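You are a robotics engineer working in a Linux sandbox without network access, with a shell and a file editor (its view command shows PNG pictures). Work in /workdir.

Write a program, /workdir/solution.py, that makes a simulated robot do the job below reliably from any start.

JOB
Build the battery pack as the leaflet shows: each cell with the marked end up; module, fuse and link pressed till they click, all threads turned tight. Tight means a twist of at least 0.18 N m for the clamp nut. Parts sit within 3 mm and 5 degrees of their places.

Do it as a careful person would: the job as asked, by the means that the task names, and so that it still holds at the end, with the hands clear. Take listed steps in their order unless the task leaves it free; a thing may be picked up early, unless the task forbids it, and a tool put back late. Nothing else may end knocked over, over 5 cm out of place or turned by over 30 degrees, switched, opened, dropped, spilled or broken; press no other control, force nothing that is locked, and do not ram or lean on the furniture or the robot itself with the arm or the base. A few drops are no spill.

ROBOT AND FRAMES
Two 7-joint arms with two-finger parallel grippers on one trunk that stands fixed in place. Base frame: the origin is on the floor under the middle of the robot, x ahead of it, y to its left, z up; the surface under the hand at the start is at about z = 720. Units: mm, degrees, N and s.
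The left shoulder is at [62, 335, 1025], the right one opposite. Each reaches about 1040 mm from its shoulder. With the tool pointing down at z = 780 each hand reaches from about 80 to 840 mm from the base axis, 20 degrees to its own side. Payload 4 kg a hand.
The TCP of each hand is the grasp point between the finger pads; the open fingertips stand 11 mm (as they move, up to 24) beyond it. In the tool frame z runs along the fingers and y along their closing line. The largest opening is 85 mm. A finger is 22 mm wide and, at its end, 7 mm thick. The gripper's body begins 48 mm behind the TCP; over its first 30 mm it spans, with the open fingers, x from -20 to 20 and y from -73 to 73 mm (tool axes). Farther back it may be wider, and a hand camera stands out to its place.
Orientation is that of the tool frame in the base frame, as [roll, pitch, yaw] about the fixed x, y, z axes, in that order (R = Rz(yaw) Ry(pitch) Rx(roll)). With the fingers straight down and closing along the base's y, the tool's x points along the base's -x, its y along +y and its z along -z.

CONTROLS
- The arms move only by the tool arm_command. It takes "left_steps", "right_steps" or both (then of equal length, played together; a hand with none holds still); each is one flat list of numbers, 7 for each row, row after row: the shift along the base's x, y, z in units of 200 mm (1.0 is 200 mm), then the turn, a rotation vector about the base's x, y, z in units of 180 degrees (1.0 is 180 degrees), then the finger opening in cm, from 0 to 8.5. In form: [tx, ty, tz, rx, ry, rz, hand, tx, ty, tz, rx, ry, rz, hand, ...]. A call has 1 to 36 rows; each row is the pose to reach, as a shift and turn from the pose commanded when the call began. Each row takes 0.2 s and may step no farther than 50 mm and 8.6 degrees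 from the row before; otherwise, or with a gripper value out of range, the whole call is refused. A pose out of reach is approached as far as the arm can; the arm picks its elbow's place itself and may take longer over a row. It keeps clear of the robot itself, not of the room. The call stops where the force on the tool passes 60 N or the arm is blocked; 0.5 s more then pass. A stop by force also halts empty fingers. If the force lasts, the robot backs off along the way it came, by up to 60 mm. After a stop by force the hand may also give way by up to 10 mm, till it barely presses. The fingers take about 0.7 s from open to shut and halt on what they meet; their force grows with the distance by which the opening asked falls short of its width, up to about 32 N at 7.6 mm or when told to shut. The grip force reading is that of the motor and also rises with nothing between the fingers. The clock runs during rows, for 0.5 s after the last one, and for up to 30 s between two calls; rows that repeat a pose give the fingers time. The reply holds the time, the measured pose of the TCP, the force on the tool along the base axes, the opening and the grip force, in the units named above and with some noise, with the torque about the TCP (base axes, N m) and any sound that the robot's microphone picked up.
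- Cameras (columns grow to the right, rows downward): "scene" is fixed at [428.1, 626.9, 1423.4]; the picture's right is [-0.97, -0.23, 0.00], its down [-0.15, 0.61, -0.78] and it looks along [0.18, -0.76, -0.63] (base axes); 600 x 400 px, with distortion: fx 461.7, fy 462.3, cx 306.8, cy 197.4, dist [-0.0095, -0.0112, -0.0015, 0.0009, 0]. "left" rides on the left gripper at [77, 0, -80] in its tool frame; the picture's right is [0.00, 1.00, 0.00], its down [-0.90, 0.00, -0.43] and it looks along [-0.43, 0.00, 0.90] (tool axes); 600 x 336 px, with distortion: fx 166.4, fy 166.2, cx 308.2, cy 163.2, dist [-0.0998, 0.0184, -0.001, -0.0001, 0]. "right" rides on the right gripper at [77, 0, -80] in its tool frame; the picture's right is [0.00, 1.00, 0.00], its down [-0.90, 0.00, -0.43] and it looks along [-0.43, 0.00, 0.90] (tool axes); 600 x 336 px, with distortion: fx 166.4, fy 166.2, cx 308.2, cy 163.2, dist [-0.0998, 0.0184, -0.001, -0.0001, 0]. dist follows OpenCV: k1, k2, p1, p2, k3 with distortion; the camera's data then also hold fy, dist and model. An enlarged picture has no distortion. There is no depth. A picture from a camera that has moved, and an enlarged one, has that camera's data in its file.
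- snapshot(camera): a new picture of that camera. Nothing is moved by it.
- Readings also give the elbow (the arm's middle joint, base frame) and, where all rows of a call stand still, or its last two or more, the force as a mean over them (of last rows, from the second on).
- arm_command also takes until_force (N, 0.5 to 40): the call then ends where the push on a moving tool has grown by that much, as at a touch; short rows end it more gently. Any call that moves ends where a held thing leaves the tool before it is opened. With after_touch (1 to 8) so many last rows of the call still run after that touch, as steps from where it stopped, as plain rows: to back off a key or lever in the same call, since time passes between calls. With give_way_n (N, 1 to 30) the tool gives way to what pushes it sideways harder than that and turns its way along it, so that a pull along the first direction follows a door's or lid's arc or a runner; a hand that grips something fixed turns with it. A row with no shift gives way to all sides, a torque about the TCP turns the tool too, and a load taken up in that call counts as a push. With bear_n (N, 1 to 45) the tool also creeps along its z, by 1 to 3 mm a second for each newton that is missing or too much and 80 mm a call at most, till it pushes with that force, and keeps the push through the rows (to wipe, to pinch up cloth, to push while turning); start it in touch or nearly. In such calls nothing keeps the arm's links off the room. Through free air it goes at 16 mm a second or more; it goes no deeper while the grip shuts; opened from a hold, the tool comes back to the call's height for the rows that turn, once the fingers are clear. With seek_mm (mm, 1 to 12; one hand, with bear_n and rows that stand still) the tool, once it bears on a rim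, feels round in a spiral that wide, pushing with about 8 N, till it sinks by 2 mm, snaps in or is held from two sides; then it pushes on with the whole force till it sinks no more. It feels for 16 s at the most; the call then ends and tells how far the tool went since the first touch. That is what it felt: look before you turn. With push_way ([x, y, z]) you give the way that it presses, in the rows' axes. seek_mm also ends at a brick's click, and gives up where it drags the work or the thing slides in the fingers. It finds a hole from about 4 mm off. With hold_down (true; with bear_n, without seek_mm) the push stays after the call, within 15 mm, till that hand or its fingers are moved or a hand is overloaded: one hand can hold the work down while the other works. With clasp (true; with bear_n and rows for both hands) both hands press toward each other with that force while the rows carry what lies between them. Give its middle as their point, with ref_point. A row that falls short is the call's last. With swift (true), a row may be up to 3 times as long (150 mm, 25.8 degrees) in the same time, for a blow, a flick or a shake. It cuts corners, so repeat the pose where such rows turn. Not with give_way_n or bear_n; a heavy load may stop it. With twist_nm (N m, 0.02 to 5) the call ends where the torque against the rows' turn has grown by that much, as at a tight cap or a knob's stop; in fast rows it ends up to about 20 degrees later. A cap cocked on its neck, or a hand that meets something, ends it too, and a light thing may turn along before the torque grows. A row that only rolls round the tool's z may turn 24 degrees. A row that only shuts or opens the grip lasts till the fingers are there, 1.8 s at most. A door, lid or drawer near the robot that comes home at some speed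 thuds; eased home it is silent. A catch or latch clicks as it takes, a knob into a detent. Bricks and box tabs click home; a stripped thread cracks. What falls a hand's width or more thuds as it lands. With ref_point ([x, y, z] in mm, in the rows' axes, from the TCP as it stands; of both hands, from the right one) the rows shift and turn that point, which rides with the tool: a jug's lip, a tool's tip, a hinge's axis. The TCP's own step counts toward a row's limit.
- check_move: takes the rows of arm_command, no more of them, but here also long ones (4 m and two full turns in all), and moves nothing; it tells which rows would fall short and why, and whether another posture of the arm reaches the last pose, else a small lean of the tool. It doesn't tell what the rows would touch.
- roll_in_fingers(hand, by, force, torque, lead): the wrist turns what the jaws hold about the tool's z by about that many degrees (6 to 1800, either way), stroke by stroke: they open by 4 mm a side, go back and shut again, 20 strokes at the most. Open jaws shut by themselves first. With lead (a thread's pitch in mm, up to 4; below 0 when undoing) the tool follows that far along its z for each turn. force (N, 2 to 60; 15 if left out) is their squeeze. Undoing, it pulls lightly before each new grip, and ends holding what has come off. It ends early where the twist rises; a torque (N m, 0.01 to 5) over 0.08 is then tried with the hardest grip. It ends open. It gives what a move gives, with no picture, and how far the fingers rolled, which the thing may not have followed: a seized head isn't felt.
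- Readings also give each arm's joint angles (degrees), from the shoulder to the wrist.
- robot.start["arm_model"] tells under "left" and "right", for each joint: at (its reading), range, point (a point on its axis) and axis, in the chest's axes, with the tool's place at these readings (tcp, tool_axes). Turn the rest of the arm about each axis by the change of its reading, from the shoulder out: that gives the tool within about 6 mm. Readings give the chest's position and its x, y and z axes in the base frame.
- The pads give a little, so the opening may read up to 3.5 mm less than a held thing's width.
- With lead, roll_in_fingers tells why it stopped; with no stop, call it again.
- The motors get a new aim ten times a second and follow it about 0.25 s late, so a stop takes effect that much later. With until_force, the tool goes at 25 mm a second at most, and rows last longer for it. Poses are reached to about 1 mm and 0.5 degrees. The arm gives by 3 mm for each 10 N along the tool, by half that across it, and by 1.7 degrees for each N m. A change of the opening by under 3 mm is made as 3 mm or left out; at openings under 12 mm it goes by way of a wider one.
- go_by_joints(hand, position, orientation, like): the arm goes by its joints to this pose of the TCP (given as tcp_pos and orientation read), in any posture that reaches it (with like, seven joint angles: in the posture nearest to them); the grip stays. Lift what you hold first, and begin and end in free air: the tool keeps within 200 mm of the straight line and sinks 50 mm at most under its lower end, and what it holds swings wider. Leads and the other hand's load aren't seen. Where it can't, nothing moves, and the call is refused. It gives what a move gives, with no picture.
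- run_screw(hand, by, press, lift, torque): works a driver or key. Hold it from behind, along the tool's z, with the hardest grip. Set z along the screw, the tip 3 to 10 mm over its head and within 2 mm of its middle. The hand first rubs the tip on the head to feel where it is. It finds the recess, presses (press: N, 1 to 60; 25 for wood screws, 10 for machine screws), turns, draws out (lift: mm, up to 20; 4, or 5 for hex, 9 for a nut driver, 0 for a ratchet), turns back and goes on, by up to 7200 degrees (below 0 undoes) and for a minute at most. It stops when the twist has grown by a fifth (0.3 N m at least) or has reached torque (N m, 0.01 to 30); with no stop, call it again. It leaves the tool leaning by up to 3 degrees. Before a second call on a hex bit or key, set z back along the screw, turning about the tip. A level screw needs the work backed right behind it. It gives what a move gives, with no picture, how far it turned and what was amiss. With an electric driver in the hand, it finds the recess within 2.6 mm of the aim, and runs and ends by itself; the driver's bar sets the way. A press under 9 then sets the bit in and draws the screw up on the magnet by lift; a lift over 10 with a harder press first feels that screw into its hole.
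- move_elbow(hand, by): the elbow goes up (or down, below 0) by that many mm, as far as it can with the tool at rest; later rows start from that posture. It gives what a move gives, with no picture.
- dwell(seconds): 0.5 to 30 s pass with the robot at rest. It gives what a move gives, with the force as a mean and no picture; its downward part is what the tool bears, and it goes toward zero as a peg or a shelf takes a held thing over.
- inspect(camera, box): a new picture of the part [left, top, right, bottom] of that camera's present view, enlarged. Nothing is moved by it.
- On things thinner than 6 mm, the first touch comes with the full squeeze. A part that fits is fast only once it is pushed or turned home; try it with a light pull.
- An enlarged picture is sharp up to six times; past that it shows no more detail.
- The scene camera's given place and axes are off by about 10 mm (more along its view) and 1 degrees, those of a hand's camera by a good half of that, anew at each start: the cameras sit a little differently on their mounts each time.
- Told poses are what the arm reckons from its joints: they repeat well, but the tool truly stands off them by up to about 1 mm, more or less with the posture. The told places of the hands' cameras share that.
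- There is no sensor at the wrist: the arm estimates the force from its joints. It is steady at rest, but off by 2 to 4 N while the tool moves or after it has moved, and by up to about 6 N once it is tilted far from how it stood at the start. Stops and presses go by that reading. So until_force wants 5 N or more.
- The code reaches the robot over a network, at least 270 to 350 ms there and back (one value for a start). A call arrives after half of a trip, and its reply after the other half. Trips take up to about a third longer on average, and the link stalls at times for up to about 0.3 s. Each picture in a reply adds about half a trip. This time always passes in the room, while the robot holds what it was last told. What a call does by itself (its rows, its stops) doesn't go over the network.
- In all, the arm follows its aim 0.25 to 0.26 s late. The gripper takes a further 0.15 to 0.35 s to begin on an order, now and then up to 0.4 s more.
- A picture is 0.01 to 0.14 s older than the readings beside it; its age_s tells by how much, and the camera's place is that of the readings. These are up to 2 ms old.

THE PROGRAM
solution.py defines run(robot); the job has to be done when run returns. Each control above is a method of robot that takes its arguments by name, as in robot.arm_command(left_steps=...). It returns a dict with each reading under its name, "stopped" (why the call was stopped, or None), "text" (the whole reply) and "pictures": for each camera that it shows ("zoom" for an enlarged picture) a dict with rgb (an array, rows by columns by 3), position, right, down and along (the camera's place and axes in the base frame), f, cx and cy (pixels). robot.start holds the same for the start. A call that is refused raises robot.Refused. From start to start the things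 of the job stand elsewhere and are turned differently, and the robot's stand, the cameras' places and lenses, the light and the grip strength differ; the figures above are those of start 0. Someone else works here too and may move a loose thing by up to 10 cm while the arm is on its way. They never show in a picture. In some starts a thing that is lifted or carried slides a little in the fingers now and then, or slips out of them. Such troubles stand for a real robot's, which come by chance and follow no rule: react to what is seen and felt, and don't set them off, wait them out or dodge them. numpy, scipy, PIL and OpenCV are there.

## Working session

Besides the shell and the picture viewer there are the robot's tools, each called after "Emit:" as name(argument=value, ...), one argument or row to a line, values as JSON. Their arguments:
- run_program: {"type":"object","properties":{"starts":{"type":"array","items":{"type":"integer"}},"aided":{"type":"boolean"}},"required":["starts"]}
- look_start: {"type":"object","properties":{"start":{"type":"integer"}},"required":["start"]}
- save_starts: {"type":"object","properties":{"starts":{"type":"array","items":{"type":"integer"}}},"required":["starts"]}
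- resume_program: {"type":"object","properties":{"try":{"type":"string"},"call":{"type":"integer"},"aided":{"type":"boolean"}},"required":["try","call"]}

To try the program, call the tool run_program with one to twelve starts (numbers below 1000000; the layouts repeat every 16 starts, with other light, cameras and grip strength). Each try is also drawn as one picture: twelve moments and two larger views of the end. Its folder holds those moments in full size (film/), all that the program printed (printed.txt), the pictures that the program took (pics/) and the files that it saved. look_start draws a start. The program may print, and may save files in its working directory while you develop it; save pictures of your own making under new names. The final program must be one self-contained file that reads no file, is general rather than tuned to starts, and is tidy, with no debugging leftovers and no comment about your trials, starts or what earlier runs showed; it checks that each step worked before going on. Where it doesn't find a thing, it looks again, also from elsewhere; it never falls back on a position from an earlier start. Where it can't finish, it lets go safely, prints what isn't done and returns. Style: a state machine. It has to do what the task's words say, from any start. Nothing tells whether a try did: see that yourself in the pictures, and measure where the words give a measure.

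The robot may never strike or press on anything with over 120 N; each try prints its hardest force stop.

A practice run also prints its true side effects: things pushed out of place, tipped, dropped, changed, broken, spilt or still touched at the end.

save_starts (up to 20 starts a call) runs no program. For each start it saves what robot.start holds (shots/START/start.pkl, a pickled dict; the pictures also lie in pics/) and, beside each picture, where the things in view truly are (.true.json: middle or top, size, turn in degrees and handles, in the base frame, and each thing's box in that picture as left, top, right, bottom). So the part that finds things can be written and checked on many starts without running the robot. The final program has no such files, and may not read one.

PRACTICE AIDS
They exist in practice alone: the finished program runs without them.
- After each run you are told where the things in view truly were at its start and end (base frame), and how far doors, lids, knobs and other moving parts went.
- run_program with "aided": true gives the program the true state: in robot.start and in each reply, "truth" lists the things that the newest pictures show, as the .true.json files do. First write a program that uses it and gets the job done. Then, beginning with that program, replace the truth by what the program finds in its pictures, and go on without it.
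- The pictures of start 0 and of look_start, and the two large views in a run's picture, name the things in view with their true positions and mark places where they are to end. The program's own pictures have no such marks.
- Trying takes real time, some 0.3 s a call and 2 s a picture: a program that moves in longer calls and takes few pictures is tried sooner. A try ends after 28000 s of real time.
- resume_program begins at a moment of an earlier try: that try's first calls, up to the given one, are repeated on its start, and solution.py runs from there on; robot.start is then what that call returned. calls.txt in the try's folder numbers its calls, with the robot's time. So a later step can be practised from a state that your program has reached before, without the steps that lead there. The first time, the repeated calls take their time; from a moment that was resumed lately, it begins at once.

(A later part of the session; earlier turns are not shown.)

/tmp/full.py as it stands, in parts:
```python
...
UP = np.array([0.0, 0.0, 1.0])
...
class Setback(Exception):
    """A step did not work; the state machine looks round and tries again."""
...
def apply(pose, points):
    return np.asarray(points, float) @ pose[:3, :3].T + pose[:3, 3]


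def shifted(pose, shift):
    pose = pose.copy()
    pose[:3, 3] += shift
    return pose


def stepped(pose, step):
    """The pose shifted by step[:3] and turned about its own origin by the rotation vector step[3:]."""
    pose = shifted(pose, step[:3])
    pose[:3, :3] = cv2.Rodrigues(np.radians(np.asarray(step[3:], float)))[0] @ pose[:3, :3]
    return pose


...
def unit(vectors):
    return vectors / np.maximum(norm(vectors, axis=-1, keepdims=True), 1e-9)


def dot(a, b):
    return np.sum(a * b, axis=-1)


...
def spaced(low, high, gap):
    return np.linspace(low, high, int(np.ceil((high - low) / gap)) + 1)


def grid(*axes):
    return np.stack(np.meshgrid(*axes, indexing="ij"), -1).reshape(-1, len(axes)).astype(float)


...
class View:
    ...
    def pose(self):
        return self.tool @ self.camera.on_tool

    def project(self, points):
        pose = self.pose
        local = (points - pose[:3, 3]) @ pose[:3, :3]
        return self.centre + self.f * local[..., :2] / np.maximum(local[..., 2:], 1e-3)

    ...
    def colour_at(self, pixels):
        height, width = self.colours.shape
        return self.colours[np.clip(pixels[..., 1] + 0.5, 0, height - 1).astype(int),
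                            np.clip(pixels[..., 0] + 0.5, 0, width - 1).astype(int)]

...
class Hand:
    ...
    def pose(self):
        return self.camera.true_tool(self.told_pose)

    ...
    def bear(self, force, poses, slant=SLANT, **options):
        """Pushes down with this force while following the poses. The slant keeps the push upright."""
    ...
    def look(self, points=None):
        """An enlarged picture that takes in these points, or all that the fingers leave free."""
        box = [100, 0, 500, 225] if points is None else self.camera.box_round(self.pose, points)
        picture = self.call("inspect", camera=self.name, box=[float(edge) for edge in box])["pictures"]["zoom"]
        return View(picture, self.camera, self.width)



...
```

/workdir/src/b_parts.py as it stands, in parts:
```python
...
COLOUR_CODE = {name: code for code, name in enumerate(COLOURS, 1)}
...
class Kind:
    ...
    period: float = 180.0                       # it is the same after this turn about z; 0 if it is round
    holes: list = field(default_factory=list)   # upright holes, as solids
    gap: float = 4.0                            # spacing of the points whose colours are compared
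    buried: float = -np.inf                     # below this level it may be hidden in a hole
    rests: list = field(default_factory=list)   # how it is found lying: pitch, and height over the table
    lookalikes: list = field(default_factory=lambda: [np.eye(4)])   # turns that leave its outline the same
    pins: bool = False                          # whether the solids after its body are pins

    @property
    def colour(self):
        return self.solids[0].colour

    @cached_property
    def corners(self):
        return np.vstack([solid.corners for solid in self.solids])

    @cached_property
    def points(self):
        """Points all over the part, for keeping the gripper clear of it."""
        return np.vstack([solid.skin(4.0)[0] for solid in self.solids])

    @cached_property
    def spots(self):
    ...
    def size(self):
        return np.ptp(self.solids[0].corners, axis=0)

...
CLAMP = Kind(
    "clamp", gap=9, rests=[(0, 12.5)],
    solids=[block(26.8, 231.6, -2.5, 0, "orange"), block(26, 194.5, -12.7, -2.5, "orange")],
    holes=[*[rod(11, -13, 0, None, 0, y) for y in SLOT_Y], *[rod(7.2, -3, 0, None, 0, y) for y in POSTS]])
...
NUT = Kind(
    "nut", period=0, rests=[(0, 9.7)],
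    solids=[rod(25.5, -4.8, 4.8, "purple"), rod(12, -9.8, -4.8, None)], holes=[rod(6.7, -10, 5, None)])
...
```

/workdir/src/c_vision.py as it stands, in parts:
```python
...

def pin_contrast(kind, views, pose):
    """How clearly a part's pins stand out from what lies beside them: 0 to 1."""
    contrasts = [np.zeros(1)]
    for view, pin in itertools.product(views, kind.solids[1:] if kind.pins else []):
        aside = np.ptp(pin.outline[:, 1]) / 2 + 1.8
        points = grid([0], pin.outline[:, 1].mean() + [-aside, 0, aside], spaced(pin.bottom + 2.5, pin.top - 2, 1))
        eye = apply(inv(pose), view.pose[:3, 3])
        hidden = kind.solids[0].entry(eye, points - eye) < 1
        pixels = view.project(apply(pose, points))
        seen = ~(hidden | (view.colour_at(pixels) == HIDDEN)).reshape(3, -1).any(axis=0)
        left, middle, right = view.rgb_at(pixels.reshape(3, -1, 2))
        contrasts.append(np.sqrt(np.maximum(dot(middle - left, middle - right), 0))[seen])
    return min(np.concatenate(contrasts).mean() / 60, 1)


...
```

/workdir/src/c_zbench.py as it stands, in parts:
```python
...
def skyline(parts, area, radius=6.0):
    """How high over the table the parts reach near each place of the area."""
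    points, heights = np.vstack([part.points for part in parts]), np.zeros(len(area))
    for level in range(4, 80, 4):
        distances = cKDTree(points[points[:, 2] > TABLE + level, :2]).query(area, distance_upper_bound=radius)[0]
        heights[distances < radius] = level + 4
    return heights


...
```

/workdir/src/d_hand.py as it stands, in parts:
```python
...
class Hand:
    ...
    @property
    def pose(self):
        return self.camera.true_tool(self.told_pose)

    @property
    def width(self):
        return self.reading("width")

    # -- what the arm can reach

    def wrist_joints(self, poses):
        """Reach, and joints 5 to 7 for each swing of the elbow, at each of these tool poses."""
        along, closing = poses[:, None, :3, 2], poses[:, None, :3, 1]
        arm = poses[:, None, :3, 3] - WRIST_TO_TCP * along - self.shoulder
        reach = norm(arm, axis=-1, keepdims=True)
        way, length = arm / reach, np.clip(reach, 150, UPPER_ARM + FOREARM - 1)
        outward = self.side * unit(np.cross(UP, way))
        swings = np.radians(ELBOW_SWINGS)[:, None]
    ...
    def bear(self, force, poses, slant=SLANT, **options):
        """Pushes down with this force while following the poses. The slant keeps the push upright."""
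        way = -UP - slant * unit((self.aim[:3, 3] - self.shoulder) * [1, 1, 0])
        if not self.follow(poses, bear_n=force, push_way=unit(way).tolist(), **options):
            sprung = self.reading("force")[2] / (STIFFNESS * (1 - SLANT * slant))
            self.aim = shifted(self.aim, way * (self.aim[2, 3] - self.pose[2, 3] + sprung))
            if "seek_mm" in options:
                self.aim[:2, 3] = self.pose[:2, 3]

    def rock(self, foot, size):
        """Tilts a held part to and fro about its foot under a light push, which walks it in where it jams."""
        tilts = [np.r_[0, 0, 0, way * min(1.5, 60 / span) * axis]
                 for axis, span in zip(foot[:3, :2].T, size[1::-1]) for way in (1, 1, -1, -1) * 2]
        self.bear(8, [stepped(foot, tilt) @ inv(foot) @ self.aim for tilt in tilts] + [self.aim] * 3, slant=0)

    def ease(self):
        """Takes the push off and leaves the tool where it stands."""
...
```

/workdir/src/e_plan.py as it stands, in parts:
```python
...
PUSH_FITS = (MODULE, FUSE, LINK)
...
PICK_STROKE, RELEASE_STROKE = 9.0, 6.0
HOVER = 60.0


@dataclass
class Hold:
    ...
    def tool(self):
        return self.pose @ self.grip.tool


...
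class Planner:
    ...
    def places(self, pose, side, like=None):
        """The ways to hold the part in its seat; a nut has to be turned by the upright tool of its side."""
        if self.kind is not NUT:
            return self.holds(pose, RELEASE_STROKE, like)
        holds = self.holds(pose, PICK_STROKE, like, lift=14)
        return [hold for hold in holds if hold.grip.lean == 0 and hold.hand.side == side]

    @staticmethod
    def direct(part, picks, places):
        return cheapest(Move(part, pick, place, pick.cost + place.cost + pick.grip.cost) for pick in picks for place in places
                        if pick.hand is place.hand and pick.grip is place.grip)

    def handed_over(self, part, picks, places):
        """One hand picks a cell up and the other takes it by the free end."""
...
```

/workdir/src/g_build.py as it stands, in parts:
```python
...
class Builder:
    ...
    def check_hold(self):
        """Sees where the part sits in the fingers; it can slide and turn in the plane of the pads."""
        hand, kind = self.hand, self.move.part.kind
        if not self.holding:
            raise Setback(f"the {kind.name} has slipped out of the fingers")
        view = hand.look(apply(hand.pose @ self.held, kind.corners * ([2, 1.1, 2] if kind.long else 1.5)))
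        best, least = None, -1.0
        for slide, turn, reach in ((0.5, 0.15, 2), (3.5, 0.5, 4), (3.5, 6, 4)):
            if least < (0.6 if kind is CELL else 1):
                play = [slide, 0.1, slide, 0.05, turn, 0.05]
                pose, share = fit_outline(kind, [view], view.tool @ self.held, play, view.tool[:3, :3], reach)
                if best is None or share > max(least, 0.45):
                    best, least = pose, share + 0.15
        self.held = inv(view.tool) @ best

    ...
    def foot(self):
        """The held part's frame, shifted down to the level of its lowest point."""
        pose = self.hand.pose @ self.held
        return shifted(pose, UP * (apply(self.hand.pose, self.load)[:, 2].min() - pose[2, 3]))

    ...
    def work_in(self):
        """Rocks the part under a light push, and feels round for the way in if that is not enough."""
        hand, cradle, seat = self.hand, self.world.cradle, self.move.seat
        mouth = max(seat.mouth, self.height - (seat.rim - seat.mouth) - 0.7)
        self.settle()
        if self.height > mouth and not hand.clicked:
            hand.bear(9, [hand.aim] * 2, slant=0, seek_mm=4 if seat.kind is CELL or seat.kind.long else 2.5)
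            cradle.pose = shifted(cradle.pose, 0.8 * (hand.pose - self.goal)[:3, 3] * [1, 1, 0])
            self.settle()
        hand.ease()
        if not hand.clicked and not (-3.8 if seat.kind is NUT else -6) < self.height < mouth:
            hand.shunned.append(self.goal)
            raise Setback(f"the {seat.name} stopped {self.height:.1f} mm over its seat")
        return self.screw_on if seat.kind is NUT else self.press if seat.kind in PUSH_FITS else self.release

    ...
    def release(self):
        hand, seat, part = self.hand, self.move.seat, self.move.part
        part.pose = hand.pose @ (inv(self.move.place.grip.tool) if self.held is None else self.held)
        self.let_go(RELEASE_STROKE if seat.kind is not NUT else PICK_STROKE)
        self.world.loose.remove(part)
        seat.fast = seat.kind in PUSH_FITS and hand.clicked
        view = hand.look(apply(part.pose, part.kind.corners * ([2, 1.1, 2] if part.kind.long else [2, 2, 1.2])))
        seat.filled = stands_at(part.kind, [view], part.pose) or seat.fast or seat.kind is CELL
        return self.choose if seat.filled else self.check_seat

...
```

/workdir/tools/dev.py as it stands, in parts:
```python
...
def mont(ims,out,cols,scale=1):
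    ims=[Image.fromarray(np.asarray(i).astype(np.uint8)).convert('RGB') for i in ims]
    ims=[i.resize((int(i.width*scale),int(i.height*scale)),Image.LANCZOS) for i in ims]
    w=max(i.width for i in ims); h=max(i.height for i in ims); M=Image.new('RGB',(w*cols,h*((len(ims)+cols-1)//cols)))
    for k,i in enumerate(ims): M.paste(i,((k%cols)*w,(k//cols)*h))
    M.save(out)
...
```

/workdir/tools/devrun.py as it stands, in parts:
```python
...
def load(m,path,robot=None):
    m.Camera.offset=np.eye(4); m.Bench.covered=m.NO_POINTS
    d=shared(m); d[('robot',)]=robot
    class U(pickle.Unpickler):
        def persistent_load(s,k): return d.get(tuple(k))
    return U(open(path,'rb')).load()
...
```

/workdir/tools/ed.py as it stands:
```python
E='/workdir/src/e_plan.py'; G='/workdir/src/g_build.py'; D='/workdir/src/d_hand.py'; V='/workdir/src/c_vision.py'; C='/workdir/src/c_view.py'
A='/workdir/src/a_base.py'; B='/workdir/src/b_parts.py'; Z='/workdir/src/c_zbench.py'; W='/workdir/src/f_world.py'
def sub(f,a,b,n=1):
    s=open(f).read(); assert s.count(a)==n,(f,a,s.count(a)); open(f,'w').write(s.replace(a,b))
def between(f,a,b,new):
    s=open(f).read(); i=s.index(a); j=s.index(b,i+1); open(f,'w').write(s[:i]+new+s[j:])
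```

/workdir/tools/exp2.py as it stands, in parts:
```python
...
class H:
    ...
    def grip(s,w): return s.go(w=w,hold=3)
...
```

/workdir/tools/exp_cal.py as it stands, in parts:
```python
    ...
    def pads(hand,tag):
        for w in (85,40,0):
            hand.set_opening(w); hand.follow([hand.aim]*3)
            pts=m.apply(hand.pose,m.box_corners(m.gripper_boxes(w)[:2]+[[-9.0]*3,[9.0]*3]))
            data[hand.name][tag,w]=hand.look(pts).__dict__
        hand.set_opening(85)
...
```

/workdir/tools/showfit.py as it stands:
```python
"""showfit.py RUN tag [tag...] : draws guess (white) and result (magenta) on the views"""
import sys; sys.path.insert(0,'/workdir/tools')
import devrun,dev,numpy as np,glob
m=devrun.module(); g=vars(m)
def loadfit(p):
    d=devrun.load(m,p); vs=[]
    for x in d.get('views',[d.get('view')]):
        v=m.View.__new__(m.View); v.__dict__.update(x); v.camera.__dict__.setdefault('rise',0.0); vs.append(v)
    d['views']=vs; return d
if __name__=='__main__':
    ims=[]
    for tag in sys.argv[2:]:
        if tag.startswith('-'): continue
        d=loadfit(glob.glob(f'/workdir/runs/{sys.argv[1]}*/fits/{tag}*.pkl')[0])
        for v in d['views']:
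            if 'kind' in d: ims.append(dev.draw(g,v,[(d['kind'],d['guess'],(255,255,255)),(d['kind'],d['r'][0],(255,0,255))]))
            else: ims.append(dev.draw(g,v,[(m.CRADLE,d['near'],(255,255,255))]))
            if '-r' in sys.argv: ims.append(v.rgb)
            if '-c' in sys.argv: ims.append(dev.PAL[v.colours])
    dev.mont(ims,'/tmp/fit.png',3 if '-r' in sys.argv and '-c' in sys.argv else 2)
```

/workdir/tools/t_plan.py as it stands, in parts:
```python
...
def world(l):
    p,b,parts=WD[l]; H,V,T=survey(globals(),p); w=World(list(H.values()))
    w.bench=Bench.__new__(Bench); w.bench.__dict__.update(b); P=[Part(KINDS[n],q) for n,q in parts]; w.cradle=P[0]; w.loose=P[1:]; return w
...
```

```bash
cd /workdir; cat > /tmp/e1.py <<'E'
from ed import *
sub(D,'''        tilts = [np.r_[0, 0, 0, way * min(1.5, 60 / span) * axis]
                 for axis, span in zip(foot[:3, :2].T, size[1::-1]) for way in (1, 1, -1, -1) * 2]
        self.bear(8, [stepped(foot, tilt) @ inv(foot) @ self.aim for tilt in tilts] + [self.aim] * 3, slant=0)
''','''        tilts = [np.r_[0, 0, 0, way * min(1.5, 60 / span) * axis]
                 for axis, span in zip(foot[:3, :2].T, size[1::-1]) for way in (1, 1, -1, -1) * 2]
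        poses = [stepped(foot, tilt) @ inv(foot) @ self.aim for tilt in tilts] + [self.aim] * 3
        self.bear(8, [shifted(pose, -1.2 * self.outward) for pose in poses], slant=0)
''')
sub(D,'''        way = -UP - slant * unit((self.aim[:3, 3] - self.shoulder) * [1, 1, 0])
''','''        way = -UP - slant * self.outward
''')
sub(D,'''    # -- what the arm can reach
''','''    @property
    def outward(self):
        """The level direction from the shoulder to the tool."""
        return unit((self.aim[:3, 3] - self.shoulder) * [1, 1, 0])

    # -- what the arm can reach
''')
sub(E,'''        """The ways to hold the part in its seat; a nut has to be turned by the upright tool of its side."""
        if self.kind is not NUT:
            return self.holds(pose, RELEASE_STROKE, like)
        holds = self.holds(pose, PICK_STROKE, like, lift=14)
        return [hold for hold in holds if hold.grip.lean == 0 and hold.hand.side == side]
''','''        """The ways to hold the part in its seat; a nut has to be turned by the upright tool of its side.

        A slide along the camera's line of sight does not show, so over a socket that line had best be upright.
        """
        if self.kind is NUT:
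            holds = self.holds(pose, PICK_STROKE, like, lift=14)
            return [hold for hold in holds if hold.grip.lean == 0 and hold.hand.side == side]
        holds = self.holds(pose, RELEASE_STROKE, like)
        for hold in holds if self.kind in PUSH_FITS else []:
            hold.cost += 1.2 * norm(hold.tool[:2, :3] @ SIGHT) ** 4
        return sorted(holds, key=lambda hold: hold.cost + hold.grip.cost)
''')
sub(E,'''HOVER = 60.0
''','''HOVER = 60.0
SIGHT = np.array([-0.6, 0.0, 0.8])      # from a hand's camera to what it holds, in the tool frame
''')
sub(G,'''            cradle.pose = shifted(cradle.pose, 0.8 * (hand.pose - self.goal)[:3, 3] * [1, 1, 0])
''','''            strayed = (hand.pose - self.goal)[:3, 3] * [1, 1, 0]
            if seat.kind in PUSH_FITS and norm(strayed) > 3.3 and not hand.clicked:
                self.retries += 2
                raise Setback(f"the {seat.name} has gone astray beside its socket")
            cradle.pose = shifted(cradle.pose, 0.8 * strayed)
''')
sub(G,'''        """Sees where the part sits in the fingers; it can slide and turn in the plane of the pads."""''','''        """Sees where the part sits in the fingers; it can slide and turn in the plane of the pads, and a nut rolls."""''')
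sub(G,'''                play = [slide, 0.1, slide, 0.05, turn, 0.05]
''','''                play = [max(slide, 2 * (kind is NUT)), 0.1, slide, 0.05, turn, 0.05]
''')
sub(G,'''        self.world.loose.remove(part)
        seat.fast = seat.kind in PUSH_FITS and hand.clicked
        view = hand.look(apply(part.pose, part.kind.corners * ([2, 1.1, 2] if part.kind.long else [2, 2, 1.2])))
''','''        view = hand.look(apply(part.pose, part.kind.corners * ([2, 1.3, 2] if part.kind.long else [2, 2, 1.2])))
        if part.kind is CLAMP and norm(overhang(view, part.pose)) > 15:
            part.pose = shifted(part.pose, overhang(view, part.pose))
            self.examined.discard(part)
            return self.choose
        self.world.loose.remove(part)
        seat.fast = seat.kind in PUSH_FITS and hand.clicked
''')
sub(V,'''def pin_contrast(''','''def overhang(view, pose):
    """How far the clamp lies along its length from this pose, to judge by its end that is far from the camera."""
    way, lengths = pose[:3, 1] * np.sign(dot(pose[:3, 1], view.pose[:3, 2])), spaced(0, 200, 4)
    points = pose[:3, 3] + grid([-8, 0, 8], lengths) @ [pose[:3, 0], way]
    orange = (view.colour_at(view.project(points)) == COLOUR_CODE["orange"]).reshape(3, -1).any(axis=0)
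    return way * (lengths[orange][-1] - CLAMP.size[1] / 2 if orange.any() else 0)


def pin_contrast(''')
sub(Z,"for level in range(4, 80, 4):","for level in range(4, 100, 4):")
E
PYTHONPATH=tools python3 /tmp/e1.py; tools/build.sh; cat > /tmp/t1.py <<'E'
import sys,glob,re
from showfit import *
o=[]
for f in sorted(glob.glob('/workdir/runs/04[18]_*/fits/*_o*.pkl')):
    try: d=devrun.load(m,f)
    except Exception as e: continue
    if d['kind'] is not m.CLAMP or d['who']!='stands_at': continue
    d=loadfit(f); o.append(round(np.linalg.norm(m.overhang(d['views'][0],d['guess']))))
print(o)
E
tools/py /tmp/t1.py
```

```text
undefined set()
unused []
self attrs unknown {'__dict__'}
2162 lines; over 120: 18
[8, 4, 4, 4, 4, 8, 4, 0, 8, 4, 12, 4, 4, 0, 0, 4, 4, 4, 4, 48, 4, 4, 4]
```

```bash
cd /workdir; sed -i 's/norm(overhang(view, part.pose)) > 15/norm(overhang(view, part.pose)) > 18/' src/g_build.py; ls -d runs/03[0-7]*; cat runs/031*/log.txt | cut -c1-190 | head -90
```

```text
runs/030_start0
runs/031_start330
runs/032_start330
runs/033_start330
runs/034_start330
runs/035_start330
runs/036_start330
runs/037_start330
CHOOSE #285 t0
FETCH #285 t0 contact strip>[543.   280.78] [618.71  -7.22 734.22] l+15/-10:0.2 l+15/-180:0.0
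  #287 t545 r  p[ 399.6 -519.9 1018.3] w84.6 F[ 1  0 -1] e[-0.4  0.1 -0.9] 
  #289 t551 l  p[617.2  -7.  823.6] w23.8 F[1 0 0] e[ 0.2 -0.1 -0.2] 
  fit 290_p1 confirm contact strip step [-0.97  0.8   0.01 -0.   -0.    0.7 ] [0.86 0.66] err [-0.98  0.54 -0.04] tilt 4.3/2
  #291 t552 l  p[616.4  -6.1 809. ] w23.8 F[1 0 0] e[0.3 0.  0.2] 
  #292 t556 l {'until_force': 8} p[615.5  -6.3 762.4] w23.8 F[0 1 2] e[-0.6 -0.2 -1.4] 
  #293 t557 l  p[615.5  -6.1 764.7] w16.0 F[0 1 4] e[-0.6  0.   0.9] 
  #294 t559 l  p[616.3  -5.8 823.5] w16.0 F[ 0  0 -1] e[ 0.2  0.3 -0.3] 
CARRY #294 t559
  fit 295_p2 came_along clamp step [0. 0. 0. 0. 0. 0.] [-0.49  0.  ] err [ -0.87  -0.7  -58.51] tilt 0.1/2
  fit 295_p3 came_along clamp step [-4.28 -1.56 -0.01 -0.   -0.    1.23] [0.27 0.5 ] err [-4.4 -1.9  2.6] tilt 0.1/2
PEEL #295 t559
  #296 t574 l {'until_force': 6} p[616.1  -5.8 764.7] w16.0 F[0 1 3] e[0.6 0.2 2.3] 
  #298 t584 r  p[632.2 -95.7 852. ] w0.0 F[-1 -2 -1] e[ 0.2  0.4 -0.3] 
  #299 t585 r  p[631.8 -95.1 817.9] w0.0 F[-1 -1 -1] e[-0.2  1.  -0.7] 
  #300 t587 r  p[632.  -96.1 772.8] w0.0 F[-1 -1  0] e[-0.   0.  -0.8] 
  #301 t589 r {'until_force': 8} p[632.1 -95.8 758.5] w0.0 F[-3 -2  6] e[0.1 0.3 3.9] 
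  #302 t592 r {'bear_n': 25, 'hold_down': True} p[631.6 -96.  758. ] w0.0 F[-1 -1 28] e[-0.4  0.1  3.4] 
  #303 t595 l {'until_force': 30} p[613.4  -7.8 779.8] w16.8 F[ 4 -7 -9] e[-2.1 -1.8 -7.6] 
  #304 t596 l  p[613.   -7.3 778.8] w16.8 F[ 2 -1  0] e[-0.4  0.5 -1. ] 
  #305 t598 r  p[631.9 -96.  757.9] w0.0 F[-1 -2  0] e[ 0.3  0.  -0.1] 
  #306 t600 r  p[631.6 -95.9 818.4] w0.0 F[ 0 -1 -2] e[0.  0.1 0.4] 
  #308 t609 r  p[ 406.8 -508.2 1013.8] w0.0 F[ 0 -1  0] e[ 0.2 -0.3  0.4] 
  #309 t610 r  p[ 400.  -519.7 1019.2] w0.0 F[ 1  0 -1] e[0.  0.3 0. ] 
  #310 t612 l  p[615.2  -5.9 822.4] w16.8 F[ 0  0 -1] e[-0.3  0.1  0. ] 
CARRY #310 t612
  fit 311_p4 came_along clamp step [0. 0. 0. 0. 0. 0.] [-0.49  0.  ] err [  2.13  -4.7  -57.51] tilt 0.1/9
  fit 311_p5 came_along clamp step [-4.98  1.94  0.    0.01 -0.   -4.78] [-0.12  0.34] err [-3.24 -2.66  2.46] tilt 0.2/9
PEEL #311 t612
  #312 t627 l {'until_force': 6} p[616.2  -6.  766.1] w16.0 F[1 0 2] e[0.7 0.  3.7] stopped in row 14 (left hand): the force on the tool changed by as much as was asked; the commanded pose n
  #314 t635 r  p[632.1 -95.4 863.2] w0.0 F[-2 -2 -1] e[ 0.1  0.7 -0.5] 
  #315 t637 r  p[632.2 -95.9 818.6] w0.0 F[-1 -2 -1] e[ 0.2  0.2 -0. ] 
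  #316 t638 r  p[631.4 -96.1 773.3] w0.0 F[-1  0  0] e[-0.6  0.  -0.3] 
  #317 t641 r {'until_force': 8} p[632.4 -95.5 758.6] w0.0 F[-2 -1  6] e[0.4 0.6 4. ] 
  #318 t644 r {'bear_n': 25, 'hold_down': True} p[631.6 -95.9 758.2] w0.0 F[ 0  0 27] e[-0.4  0.2  3.6] 
  #319 t646 l {'until_force': 30} p[613.9  -9.7 786.7] w16.8 F[ 3 -5 -8] e[-1.6 -3.7 -4.4] 
  #320 t648 l  p[613.5  -9.6 787.2] w16.8 F[0 2 0] e[-0.4  0.1  0.5] 
  #321 t649 r  p[631.7 -95.8 758.4] w0.0 F[ 0 -1  0] e[0.1 0.1 0.2] 
  #322 t652 r  p[631.4 -95.4 818.4] w0.0 F[ 0 -1 -2] e[-0.2  0.5  0.2] 
  #324 t660 r  p[ 407.  -508.3 1013.5] w0.0 F[ 1  0 -1] e[ 0.4 -0.4  0.1] 
  #325 t662 r  p[ 400.  -520.1 1019.5] w0.0 F[ 0  0 -1] e[ 0.  -0.1  0.3] 
  #326 t663 l  p[615.8  -5.9 823.1] w16.8 F[ 0  0 -1] e[0.3 0.1 0.7] 
CARRY #326 t663
  fit 327_p6 came_along clamp step [0. 0. 0. 0. 0. 0.] [-0.47  0.  ] err [ -0.87  -5.7  -55.51] tilt 0.1/14
  fit 327_p7 came_along clamp step [-4.96  2.36 -0.    0.01 -0.   -4.89] [0.01 0.3 ] err [-5.64 -3.16  5.16] tilt 0.3/14
PEEL #327 t663
  #328 t678 l {'until_force': 6} p[615.5  -6.6 768.9] w16.0 F[1 0 2] e[-0.  -0.6  6.5] stopped in row 14 (left hand): the force on the tool changed by as much as was asked; the commanded pos
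  #330 t687 r  p[635.3 -81.4 833.6] w0.0 F[ 0 -1  0] e[ 0.3 -0.1 -0. ] 
  #331 t688 r  p[634.9 -81.7 818.7] w0.0 F[ 0 -1  0] e[-0.1 -0.4  0.1] 
  #332 t690 r  p[634.7 -82.  773.3] w0.0 F[ 0 -1  0] e[-0.3 -0.7 -0.3] 
  #333 t692 r {'until_force': 8} p[635.7 -81.1 759.1] w0.0 F[-2 -1  6] e[0.7 0.2 4.5] 
  #334 t695 r {'bear_n': 25, 'hold_down': True} p[635.3 -81.5 758.4] w0.0 F[-1 -1 28] e[ 0.3 -0.2  3.8] 
  #335 t698 l {'until_force': 30} p[614.9  -8.5 787.2] w16.4 F[  5  -5 -12] e[-0.7 -2.5 -6.7] 
  #336 t699 l  p[614.9  -7.8 787.4] w16.4 F[ 2  0 -3] e[0.  0.7 0.2] 
  #337 t701 r  p[635.1 -80.5 761.1] w0.0 F[-2  0  2] e[-0.2  1.   2.7] 
  #338 t703 r  p[636.1 -80.9 819.9] w0.0 F[ 0  0 -1] e[0.8 0.6 1.5] 
  #340 t712 r  p[ 400.1 -520.  1019.8] w0.0 F[ 1  0 -1] e[0.1 0.  0.6] 
  #341 t713 r  p[ 400.2 -519.9 1019.6] w0.0 F[ 1  0 -1] e[0.2 0.1 0.4] 
  #342 t714 l  p[615.4  -5.9 822.4] w16.4 F[1 0 0] e[-0.1  0.1  0. ] 
CARRY #342 t714
  fit 343_p8 came_along clamp step [0. 0. 0. 0. 0. 0.] [-0.49  0.  ] err [ -0.87  -5.7  -51.51] tilt 0.1/16
  fit 343_p9 came_along clamp step [-6.84  1.12 -0.02 -0.    0.   -2.2 ] [-0.01  0.23] err [-7.72 -4.42  8.53] tilt 0.3/16
PEEL #343 t714
  #344 t729 l {'until_force': 6} p[615.7  -5.3 771. ] w16.0 F[ 2  0 -1] e[0.2 0.7 8.6] stopped in row 14 (left hand): the force on the tool changed by as much as was asked; the commanded pos
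  #346 t738 r  p[632.3 -96.  864.1] w0.0 F[ 0 -1 -1] e[0.3 0.1 0.4] 
  #347 t740 r  p[631.9 -96.6 818.9] w0.0 F[-1 -1 -1] e[-0.1 -0.5  0.3] 
  #348 t741 r  p[631.4 -95.9 773.5] w0.0 F[-1 -1  0] e[-0.6  0.2 -0.1] 
  #349 t744 r {'until_force': 8} p[632.6 -95.2 759.7] w0.0 F[-1 -1  7] e[0.6 0.9 5.1] 
  #350 t747 r {'bear_n': 25, 'hold_down': True} p[631.8 -96.  758.6] w0.0 F[ 0  0 27] e[-0.2  0.1  4. ] 
  #351 t749 l {'until_force': 30} p[614.2  -9.8 792.3] w16.4 F[ 4 -7 -9] e[-1.3 -3.8 -3.7] 
  #352 t751 l  p[613.8  -9.8 792.9] w16.4 F[ 1 -2 -3] e[-0.4  0.   0.6] 
  #353 t753 r  p[632.3 -96.3 758.6] w0.0 F[-1 -1  2] e[ 0.5 -0.3  0. ] 
  #354 t755 r  p[632.3 -96.3 818.8] w0.0 F[-1 -1 -2] e[ 0.5 -0.3  0.2] 
  #356 t763 r  p[ 406.4 -507.6 1013.1] w0.0 F[0 1 0] e[-0.2  0.3 -0.3] 
  #357 t765 r  p[ 400.1 -519.8 1018.5] w0.0 F[ 0  1 -2] e[ 0.1  0.2 -0.7] 
  #358 t767 l  p[615.1  -5.5 822.5] w16.4 F[-1  0 -1] e[-0.4  0.5  0.1] 
PRINT Setback in peel: the contact strip does not come off the clamp
  truth [('cradle', [731, 42, 765], 0), ('cell', [753, 77, 764], 0), ('cell', [749, 4, 764], 180), ('cell', [747, -20, 764], 0), ('cell', [752, 52, 764], 180), ('cell', [750, 29, 764], 0), (
RECOVER #358 t767
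  #359 t768 l  p[615.2  -5.6 823.2] w16.4 F[ 0  0 -1] e[ 0.1 -0.1  0.7] 
  #360 t770 l  p[614.3  -5.8 879.7] w16.4 F[-1  0 -1] e[-0.8 -0.3  0.7] 
  #361 t771 r  p[ 400.2 -519.8 1018.5] w0.0 F[ 0  1 -2] e[0.1 0.  0. ] 
SET_DOWN #361 t771
  #363 t778 l  p[547.1 280.6 864.5] w16.4 F[0 0 0] e[ 0.3 -0.2  0.1] 
  fit 364_o1 check_hold contact strip step [ 0.94 -0.    0.65  0.   -0.01 -0.  ] [0.03] err [0.01 3.38 5.76] tilt 0.3/13
  fit 364_o2 check_hold contact strip step [ 3.04  0.    1.48 -0.   -6.53  0.  ] [0.11] err [2.24 3.38 4.39] tilt 6.7/13
  #365 t781 l  p[546.4 280.6 793.7] w16.4 F[0 0 0] e[-0.1 -0.2  0.4] 
  #366 t783 l {'until_force': 6} p[547.4 280.8 766.5] w16.0 F[0 1 1] e[ 0.9  0.  14.7] stopped in row 9 (left hand): the force on the tool changed by as much as was asked; the commanded pose
  #367 t785 l  p[547.  281.4 766.9] w25.0 F[0 0 1] e[0.5 0.6 0.4] 
```

```bash
cd /workdir; cat tools/p_peel.py; grep -n "def peel" -A42 bak/src_ctx9_peel/g_build.py | cut -c1-170; python3 - <<'E'
import json,glob
for s in (10,1,4,5,15):
    for f in glob.glob(f'/workdir/shots/{s}/pics/*scene*.true.json'):
        d=json.load(open(f)); d=d if isinstance(d,list) else d.get('things',d)
        for t in d:
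            if any(k in t['name'] for k in('clamp','strip')) and 'nut' not in t['name']: print(s,{k:v for k,v in t.items() if k!='box'})
E
```

```text
def peeling_holds(self, upper, lower):
    """A grip on the upper part, and how the other hand can hold the lower one down close beside it."""
    across, tree, pairs = lower.kind.size[0] / 2, cKDTree(upper.points[:, :2]), []
    rows = [apply(lower.pose, grid(sorted(spaced(-across - 2, across + 2, 1.1), key=abs), [y], [0])) for y in spaced(-90, 90, 12)]
    spots = [row[free][0] for row in rows if (free := tree.query(row[:, :2])[0] > 12).any()]
    for pick in Planner(self.hands, upper.kind, self.obstacles(upper)).holds(upper.pose, PICK_STROKE):
        if not (pick.grip.width == 20 and pick.grip.lean == 45 and pick.hand.side == 1): continue
        holder = self.hands[pick.hand is self.hands[0]]
        gripper = apply(pick.tool, gripper_points(pick.grip.width, margin=5))
        obstacles = np.vstack([self.obstacles(), upper.points + 12 * UP, gripper, gripper + 12 * UP, gripper - 40 * UP])
        planner = Planner([holder], SPOT, obstacles[obstacles[:, 2] > lower.pose[2, 3] + 2])
        beside = sorted((spot for spot in spots if holder.side * (spot[1] - pick.tool[1, 3]) > 25), key=lambda spot: norm(spot - upper.pose[:3, 3]))
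        hold = next((hold for spot in beside for hold in planner.holds(frame(*spot), 0)), None)
        if hold:
            pairs.append((pick.cost + hold.cost + norm((hold.pose - upper.pose)[:3, 3]) / 12, pick, hold))
            LOG('pair', round(pairs[-1][0],1), pick.hand.name, pick.grip.width, pick.grip.lean, round(pick.cost,1), apply(inv(lower.pose), hold.pose[:3,3]), hold.grip.lean, round(hold.cost,1))
    return min(pairs, key=lambda pair: pair[0])[1:]
World.peeling_holds=peeling_holds
def peel(self):
    part = next(p for p in self.world.loose if p.kind is STRIP)
    lower = self.world.lying_under(part)
    pick, hold = self.world.peeling_holds(part, lower)
    hand, holder = pick.hand, hold.hand
    self.move = Move(part, pick, pick, 0)
    self.call_up(hand, pick.grip.width + PICK_STROKE)
    hand.travel(shifted(pick.tool, UP * HOVER), CRUISE)
    hand.move(shifted(pick.tool, UP * 45))
    self.reach_for(hand, pick.tool, part.kind.name)
    self.grasp(hand, pick.grip, part.pose)
    self.set_fingertips(hold)
    holder.bear(35, 3, hold_down=True)
    TRUTH('clamp','strip')
    for k in range(7):
        st = hand.feel(shifted(hand.aim, UP * 4), force=25, shift=1)
        LOG('   tq', hand.reading('wrist_torque'))
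        TRUTH('clamp','strip')
        if norm(hand.reading('force')) > 30: break
    hand.ease()
    holder.ease()
    holder.lift(HOVER)
    hand.lift(30)
    TRUTH('clamp','strip')
    return None
Builder.peel=peel
307:    def peel(self):
308-        """Sets two parts that cling together down again; the other hand holds the lower while this one lifts."""
309-        hand, holder, part = self.hand, self.other(self.hand), self.move.part
310-        lower, tool = self.world.lying_under(part), part.pose @ inv(self.held)
311-        hold = self.world.peeling_hold(holder, lower, part, tool)
312-        holder.shunned.append(hold.tool)
313-        self.examined.discard(lower)
314-        hand.feel(tool, force=6)
315-        self.set_fingertips(hold)
316-        holder.bear(25, 2, hold_down=True)
317-        aside = lower.pose[:3, 0] * np.sign((part.pose - lower.pose)[:3, 3] @ lower.pose[:3, 0])
318-        stuck = hand.feel(shifted(hand.aim, 22 * aside + 3 * UP), force=30, shift=2.5)
319-        stuck = stuck or hand.feel(shifted(hand.aim, UP * 20), force=30, shift=2.5)
320-        hand.ease()
321-        holder.ease()
322-        holder.lift(HOVER)
323-        self.park(holder)
324-        hand.move(shifted(tool, UP * HOVER), 10)
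325-        self.retries += 1
326-        if stuck or self.retries > 3:
327-            raise Setback(f"the {part.kind.name} does not come off the {lower.kind.name}")
328-        return self.carry
329-
330-    def hand_over(self):
331-        giving, taking = self.move.meeting
332-        giver, taker = giving.hand, taking.hand
333-        giver.travel(giving.pose @ inv(self.held), CRUISE, self.load)
334-        self.check_hold()
335-        cell = giver.pose @ self.held @ inv(giving.pose) @ taking.pose
336-        away = cell[:3, 2] * np.sign(taking.grip.tool[2, 3])
337-        taker.opening = taking.grip.width + 20
338-        taker.travel(shifted(cell @ taking.grip.tool, away * 110), CRUISE)
339-        try:
340-            taker.move(shifted(cell @ taking.grip.tool, away * 45))
341-            view = taker.look(apply(cell, CELL.corners * [3, 3, 1.3]))
342-            cell, share = fit_outline(CELL, [view], cell, [1, 1, 1, 0.3, 0.3, 0.05], cell[:3, :3])
343-            if share < 0.15:
344-                raise Setback("the cell is not in the giving hand")
345-            taker.move(shifted(cell @ taking.grip.tool, away * 35))
346-            if taker.feel(cell @ taking.grip.tool):
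347-                raise Setback("the taking hand met something")
348-            self.grasp(taker, taking.grip, cell)
349-            giver.set_opening(giving.grip.width + 20)
10 {'name': 'cell clamp', 'centre': [631.0, -1.0, 726.0], 'size': [232.0, 27.0, 13.0], 'yaw': 82.0, 'tilt': 0, 'foot_top_z': [720.0, 733.0]}
10 {'name': 'contact strip', 'centre': [619.0, -7.0, 738.0], 'size': [232.0, 26.0, 17.0], 'yaw': -100.0, 'tilt': 2, 'foot_top_z': [729.0, 747.0]}
1 {'name': 'cell clamp', 'centre': [585.0, -50.0, 726.0], 'size': [232.0, 27.0, 13.0], 'yaw': -90.0, 'tilt': 0, 'foot_top_z': [720.0, 733.0]}
1 {'name': 'contact strip', 'centre': [542.0, 14.0, 738.0], 'size': [232.0, 26.0, 17.0], 'yaw': 105.0, 'tilt': 1, 'foot_top_z': [728.0, 748.0]}
4 {'name': 'cell clamp', 'centre': [638.0, -4.0, 726.0], 'size': [232.0, 27.0, 13.0], 'yaw': -89.0, 'tilt': 0, 'foot_top_z': [720.0, 733.0]}
4 {'name': 'contact strip', 'centre': [579.0, -6.0, 738.0], 'size': [232.0, 26.0, 17.0], 'yaw': -111.0, 'tilt': 1, 'foot_top_z': [729.0, 747.0]}
5 {'name': 'cell clamp', 'centre': [635.0, -100.0, 726.0], 'size': [232.0, 27.0, 13.0], 'yaw': -90.0, 'tilt': 0, 'foot_top_z': [720.0, 733.0]}
5 {'name': 'contact strip', 'centre': [594.0, -105.0, 738.0], 'size': [232.0, 26.0, 17.0], 'yaw': 79.0, 'tilt': 1, 'foot_top_z': [729.0, 747.0]}
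15 {'name': 'cell clamp', 'centre': [635.0, 0.0, 726.0], 'size': [232.0, 27.0, 13.0], 'yaw': -90.0, 'tilt': 0, 'foot_top_z': [720.0, 733.0]}
15 {'name': 'contact strip', 'centre': [603.0, -76.0, 736.0], 'size': [232.0, 26.0, 17.0], 'yaw': 112.0, 'tilt': 15, 'foot_top_z': [720.0, 753.0]}
```

```bash
cd /workdir; cat runs/031*/log.txt | cut -c1-170 | sed -n '91,140p' | grep -v "^  #[0-9]* t[0-9]* [lr]  p.*F\[[ 0-2-]*\] e" ; for r in 032 033 034 035 036 037; do echo == $r; grep -h "TRUTH\|tq\|until_force\|twist\|bear" runs/${r}*/log.txt | tail -9 | cut -c1-150; done; ls runs/031*/pics | head -30
```

```text
RECOVER #368 t787
UNFOLD #375 t796
  #376 t804 l go_by_joints{'position': [480, 330, 1040]} p[ 480.2  329.6 1040.1] w25.0 F[ 0  0 -1]  
  #377 t807 r go_by_joints{'position': [480, -330, 1040]} p[ 480.1 -329.8 1040. ] w0.0 F[ 0 -1  0]  
SURVEY #377 t807
  label (16, array([-3.2 ,  2.28, -0.07,  1.85]))
CHOOSE #444 t898
EXAMINE #444 t898
  fit 452_p10 confirm clamp step [-0.37  1.45  0.03  0.01 -0.    0.05] [0.72 0.34] err [-0.84  1.56 -3.07] tilt 0.2/18
CHOOSE #452 t928
EXAMINE #452 t928
  fit 458_p11 confirm contact strip step [-0.42  0.99  0.45  0.61  0.94  0.34] [0.86 0.79] err [ 0.29  0.45 -0.36] tilt 19.9/20
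CHOOSE #458 t942
FETCH #458 t942 contact strip>[630.54  27.67] [543.02 282.29 730.11] l+15/-179:0.2 l+15/0:0.1
== 032
  #469 t925 l {'until_force': 30} p[524.9 275.9 787.3] w17.2 F[ 11  -7 -10] e[ 5.  -3.3 -2.9] stops so far: 1, the hardest at 60 N
  #478 t953 l {'until_force': 6} p[542.  280.3 766.4] w16.0 F[0 1 2] e[ 0.2 -0.3  3.1] stops so far: 1, the hardest at 60 N | stopped in row 14 (left 
  #483 t966 r {'until_force': 8} p[575.4 198.2 758.9] w0.0 F[-2 -3  7] e[0.6 0.6 4.5] stops so far: 1, the hardest at 60 N
  #484 t969 r {'bear_n': 25, 'hold_down': True} p[574.7 197.4 758.4] w0.0 F[ 2  0 26] e[-0.1 -0.2  4. ] stops so far: 1, the hardest at 60 N
  #485 t972 l {'until_force': 30} p[528.5 278.3 771.4] w16.4 F[13 -2 -4] e[ 8.7 -0.9  2. ] stops so far: 1, the hardest at 60 N
  #486 t974 l {'until_force': 30} p[525.1 275.2 787.2] w16.8 F[ 12  -6 -10] e[ 5.3 -4.  -2.2] stops so far: 1, the hardest at 60 N
  #499 t1000 l {'until_force': 6} p[627.2  27.5 768.4] w16.0 F[0 1 2] e[-0.1 -0.2 16.5] stops so far: 1, the hardest at 60 N | stopped in row 8 (left 
  #507 t1014 l {'until_force': 6} p[617.5  86.5 768.7] w16.0 F[0 1 2] e[ 1.  -0.7 10.5] stops so far: 1, the hardest at 60 N | stopped in row 10 (left
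    tq [-0.02, 0.25, -0.02] [('cradle', [731, 42, 765], -94.0)]
== 033
   tq [0.04, 0.43, 0.45] [ 0.5  -1.45 -0.11 -0.15  0.12  0.28]
    TRUTH [('clamp', [628.0, 1.0, 728.0], 84.0, 1), ('strip', [616.0, -7.0, 739.0], -98.0, 2)]
  #313 t605 l {'until_force': 20} p[597.4  -5.4 764.5] w16.0 F[ 6 -6 -4] e[-0.3 -2.1 -3.1] 
    TRUTH [('clamp', [627.0, 1.0, 730.0], 85.0, 3), ('strip', [615.0, -7.0, 742.0], -97.0, 2)]
  #315 t607 l {'until_force': 20} p[597.   -6.2 768.9] w16.4 F[ 6 -6 -6] e[-0.7 -2.9 -4.7] 
    TRUTH [('clamp', [626.0, 1.0, 734.0], 85.0, 7), ('strip', [614.0, -7.0, 746.0], -96.0, 5)]
  #317 t609 l {'until_force': 20} p[596.6  -6.  773.2] w16.8 F[ 7 -6 -8] e[-1.1 -2.7 -6.4] 
    TRUTH [('clamp', [624.0, 2.0, 738.0], 85.0, 11), ('strip', [613.0, -7.0, 750.0], -96.0, 9)]
    TRUTH [('clamp', [624.0, 2.0, 766.0], 85.0, 9), ('strip', [614.0, -7.0, 779.0], -97.0, 9)]
== 034
  #290 t548 r {'until_force': 8} p[615.1  -6.  761.8] w24.2 F[-1 -1  0] e[ 0.3 -0.  -0.5] 
  #298 t561 r {'until_force': 6} p[536.3 281.3 762.2] w16.0 F[-1 -2  0] e[ 0.1  0.5 11.9] stopped in row 10 (right hand): the force on the tool change
  #306 t574 r {'until_force': 6} p[536.1 281.2 762.5] w16.0 F[ 0 -2  0] e[ 0.   0.4 12.1] stopped in row 10 (right hand): the force on the tool change
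  #314 t588 r {'until_force': 6} p[535.9 281.6 762.4] w16.0 F[ 0 -1 -1] e[-0.2  0.8 11.9] stopped in row 10 (right hand): the force on the tool change
  #322 t601 r {'until_force': 6} p[595.2 281.3 762.2] w16.0 F[ 0 -1 -2] e[ 1.   0.5 11.7] stopped in row 10 (right hand): the force on the tool change
  #330 t615 r {'until_force': 6} p[536.1 281.1 762.3] w16.0 F[-1 -1  0] e[-0.   0.3 11.9] stopped in row 10 (right hand): the force on the tool change
  #338 t628 r {'until_force': 6} p[594.7 281.9 762.2] w16.0 F[ 0 -2  0] e[ 0.5  1.1 11.8] stopped in row 10 (right hand): the force on the tool change
== 035
   tq [0.16, -0.01, -0.31]
    TRUTH [('clamp', [614.0, -10.0, 727.0], 81.0, 1), ('strip', [602.0, -17.0, 739.0], -101.0, 1)]
  #308 t583 r {'until_force': 25} p[592.6 -21.6 764.3] w16.4 F[15 25 -9] e[ 5.  18.8  2.5] 
   tq [0.16, -0.09, -0.36]
    TRUTH [('clamp', [610.0, -15.0, 728.0], 81.0, 2), ('strip', [597.0, -22.0, 740.0], -101.0, 1)]
  #310 t585 r {'until_force': 25} p[589.1 -25.7 764.6] w16.4 F[18 27 -9] e[ 7.1 21.6  2.8] 
   tq [0.25, -0.1, -0.53]
    TRUTH [('clamp', [606.0, -19.0, 729.0], 80.0, 2), ('strip', [593.0, -25.0, 740.0], -101.0, 1)]
    TRUTH [('clamp', [606.0, -18.0, 759.0], 82.0, 2), ('strip', [593.0, -25.0, 770.0], -100.0, 3)]
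== 036
   tq [-0.1, 0.19, 0.08]
    TRUTH [('clamp', [615.0, 26.0, 736.0], 83.0, 8), ('strip', [604.0, 17.0, 748.0], -99.0, 7)]
  #326 t621 l {'until_force': 25} p[582.3  56.9 765.7] w0.0 F[0 2 1] e[ 0.8  0.6 -2.4] 
   tq [-0.04, 0.04, 0.06]
    TRUTH [('clamp', [635.0, 17.0, 727.0], 67.0, 5), ('strip', [620.0, 14.0, 738.0], -115.0, 7)]
  #328 t623 l {'until_force': 25} p[583.   66.9 765.9] w0.0 F[0 1 1] e[ 0.   0.7 -2.2] 
   tq [-0.01, 0.05, 0.03]
    TRUTH [('clamp', [635.0, 17.0, 727.0], 67.0, 5), ('strip', [620.0, 14.0, 738.0], -115.0, 7)]
    TRUTH [('clamp', [635.0, 17.0, 727.0], 67.0, 5), ('strip', [620.0, 14.0, 738.0], -115.0, 7)]
== 037
   tq [-0.14, 0.3, 0.61]
    TRUTH [('clamp', [628.0, 2.0, 729.0], 84.0, 8), ('strip', [617.0, -6.0, 742.0], -98.0, 5)]
  #310 t590 l {'until_force': 25} p[620.1   3.6 767.4] w19.9 F[  8  -2 -21] e[ -2.3   1.9 -18.7] 
   tq [-0.16, 0.26, 0.69]
    TRUTH [('clamp', [627.0, 2.0, 730.0], 84.0, 8), ('strip', [616.0, -5.0, 742.0], -97.0, 6)]
  #312 t592 l {'until_force': 25} p[619.8   3.9 768.8] w20.3 F[  8  -2 -22] e[ -2.6   2.2 -21.3] 
   tq [-0.09, 0.37, 0.66]
    TRUTH [('clamp', [627.0, 3.0, 731.0], 84.0, 9), ('strip', [616.0, -5.0, 743.0], -97.0, 7)]
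    TRUTH [('clamp', [627.0, 2.0, 760.0], 83.0, 8), ('strip', [616.0, -5.0, 773.0], -98.0, 7)]
326_zoom.json
326_zoom.png
331_zoom.json
331_zoom.png
337_zoom.json
337_zoom.png
354_zoom.json
354_zoom.png
372_zoom.json
372_zoom.png
389_zoom.json
389_zoom.png
412_zoom.json
412_zoom.png
430_zoom.json
430_zoom.png
433_zoom.json
433_zoom.png
437_zoom.json
437_zoom.png
440_zoom.json
440_zoom.png
443_zoom.json
443_zoom.png
446_zoom.json
446_zoom.png
449_zoom.json
449_zoom.png
452_zoom.json
452_zoom.png
```

```bash
cd /workdir; cat > /tmp/t2.py <<'E'
from showfit import *
ims=[]
for t in ('295_p2','311_p4','343_p8','452_p10'):
    d=loadfit(f'/workdir/runs/031_start330/fits/{t}.pkl'); ims+=[v.rgb for v in d['views']]
d=loadfit(glob.glob('/workdir/runs/031_start330/fits/458_p11.pkl')[0]); ims+=[d['views'][1].rgb]
dev.mont(ims,'/tmp/fit.png',2)
E
tools/py /tmp/t2.py; grep -n "PEEL\|truth\|TRUTH" runs/032*/log.txt | cut -c1-100 | head; grep -o "('clamp[^)]*)\|('strip[^)]*)" runs/032*/log.txt | tr '\n' ' '; grep "came_along" runs/032*/log.txt | cut -c1-140
```

```text
1:PEEL #295 t0
17:  truth [('cradle', [731, 42, 765], 0), ('cell', [753, 77, 764], 0), ('cell', [749, 4, 764], 180)
29:  truth [('cradle', [731, 42, 765], 0), ('cell', [753, 77, 764], 0), ('cell', [749, 4, 764], 180)
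41:  truth [('cradle', [731, 42, 765], 0), ('cell', [753, 77, 764], 0), ('cell', [749, 4, 764], 180)
52:  truth [('cradle', [731, 42, 765], 0), ('cell', [753, 77, 764], 0), ('cell', [749, 4, 764], 180)
122:PEEL #443 t845
140:PEEL #460 t894
158:PEEL #477 t942
183:  truth [('cradle', [731, 42, 765], 0), ('cell', [753, 77, 764], 0), ('cell', [749, 4, 764], 180
195:  truth [('cradle', [731, 42, 765], 0), ('cell', [754, 77, 764], 0), ('cell', [749, 4, 764], 180
('clamp', [629, 3, 784], 9) ('strip', [618, -6, 796], 9) ('clamp', [530, 272, 727], 0) ('strip', [542, 281, 739], 1) ('clamp', [588, 272, 727], 0) ('strip', [600, 281, 738], 1) ('clamp', [617, 290, 727], 1) ('strip', [604, 281, 738], 1) ('clamp', [660, 38, 733], 13) ('strip', [635, 27, 739], 13) ('clamp', [641, 98, 726], 0) ('strip', [618, 87, 738], 0) ('clamp', [645, 99, 730], 16) ('strip', [619, 87, 734], 19)   fit 443_p4 came_along clamp step [-2.96 -1.7   0.01 -0.    0.    1.17] [0.06 0.1 ] err [ -2.78  -0.71 -59.74] tilt 0.0/1
  fit 443_p5 came_along clamp step [ 0.63 -0.63 -0.01 -0.   -0.    0.26] [0.52 0.5 ] err [0.21 0.25 1.04] tilt 0.0/1
  fit 460_p6 came_along clamp step [-2.61  0.52  0.    0.    0.    0.55] [0.   0.05] err [ -3.42  -2.49 -57.75] tilt 0.0/11
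  fit 460_p7 came_along clamp step [ 0.48 -0.78  0.    0.    0.    5.06] [0.41 0.43] err [ 0.28 -3.5   2.52] tilt 0.2/11
  fit 477_p8 came_along clamp step [ 0.91 -2.59  0.   -0.   -0.    0.71] [0.13 0.07] err [ -3.91  -7.6  -57.74] tilt 0.0/13
  fit 477_p9 came_along clamp step [-1.06 -0.05  0.    0.   -0.    3.1 ] [0.12 0.12] err [-6.08 -5.2   2.38] tilt 0.1/13
  fit 494_p10 came_along clamp step [ 0.5  -0.11  0.    0.   -0.    1.76] [0.18 0.08] err [ -9.32  -6.12 -57.75] tilt 0.0/13
  fit 494_p11 came_along clamp step [-0.29 -0.08  0.    0.   -0.    1.21] [0.06 0.08] err [-10.12  -6.     2.59] tilt 0.3/13
```

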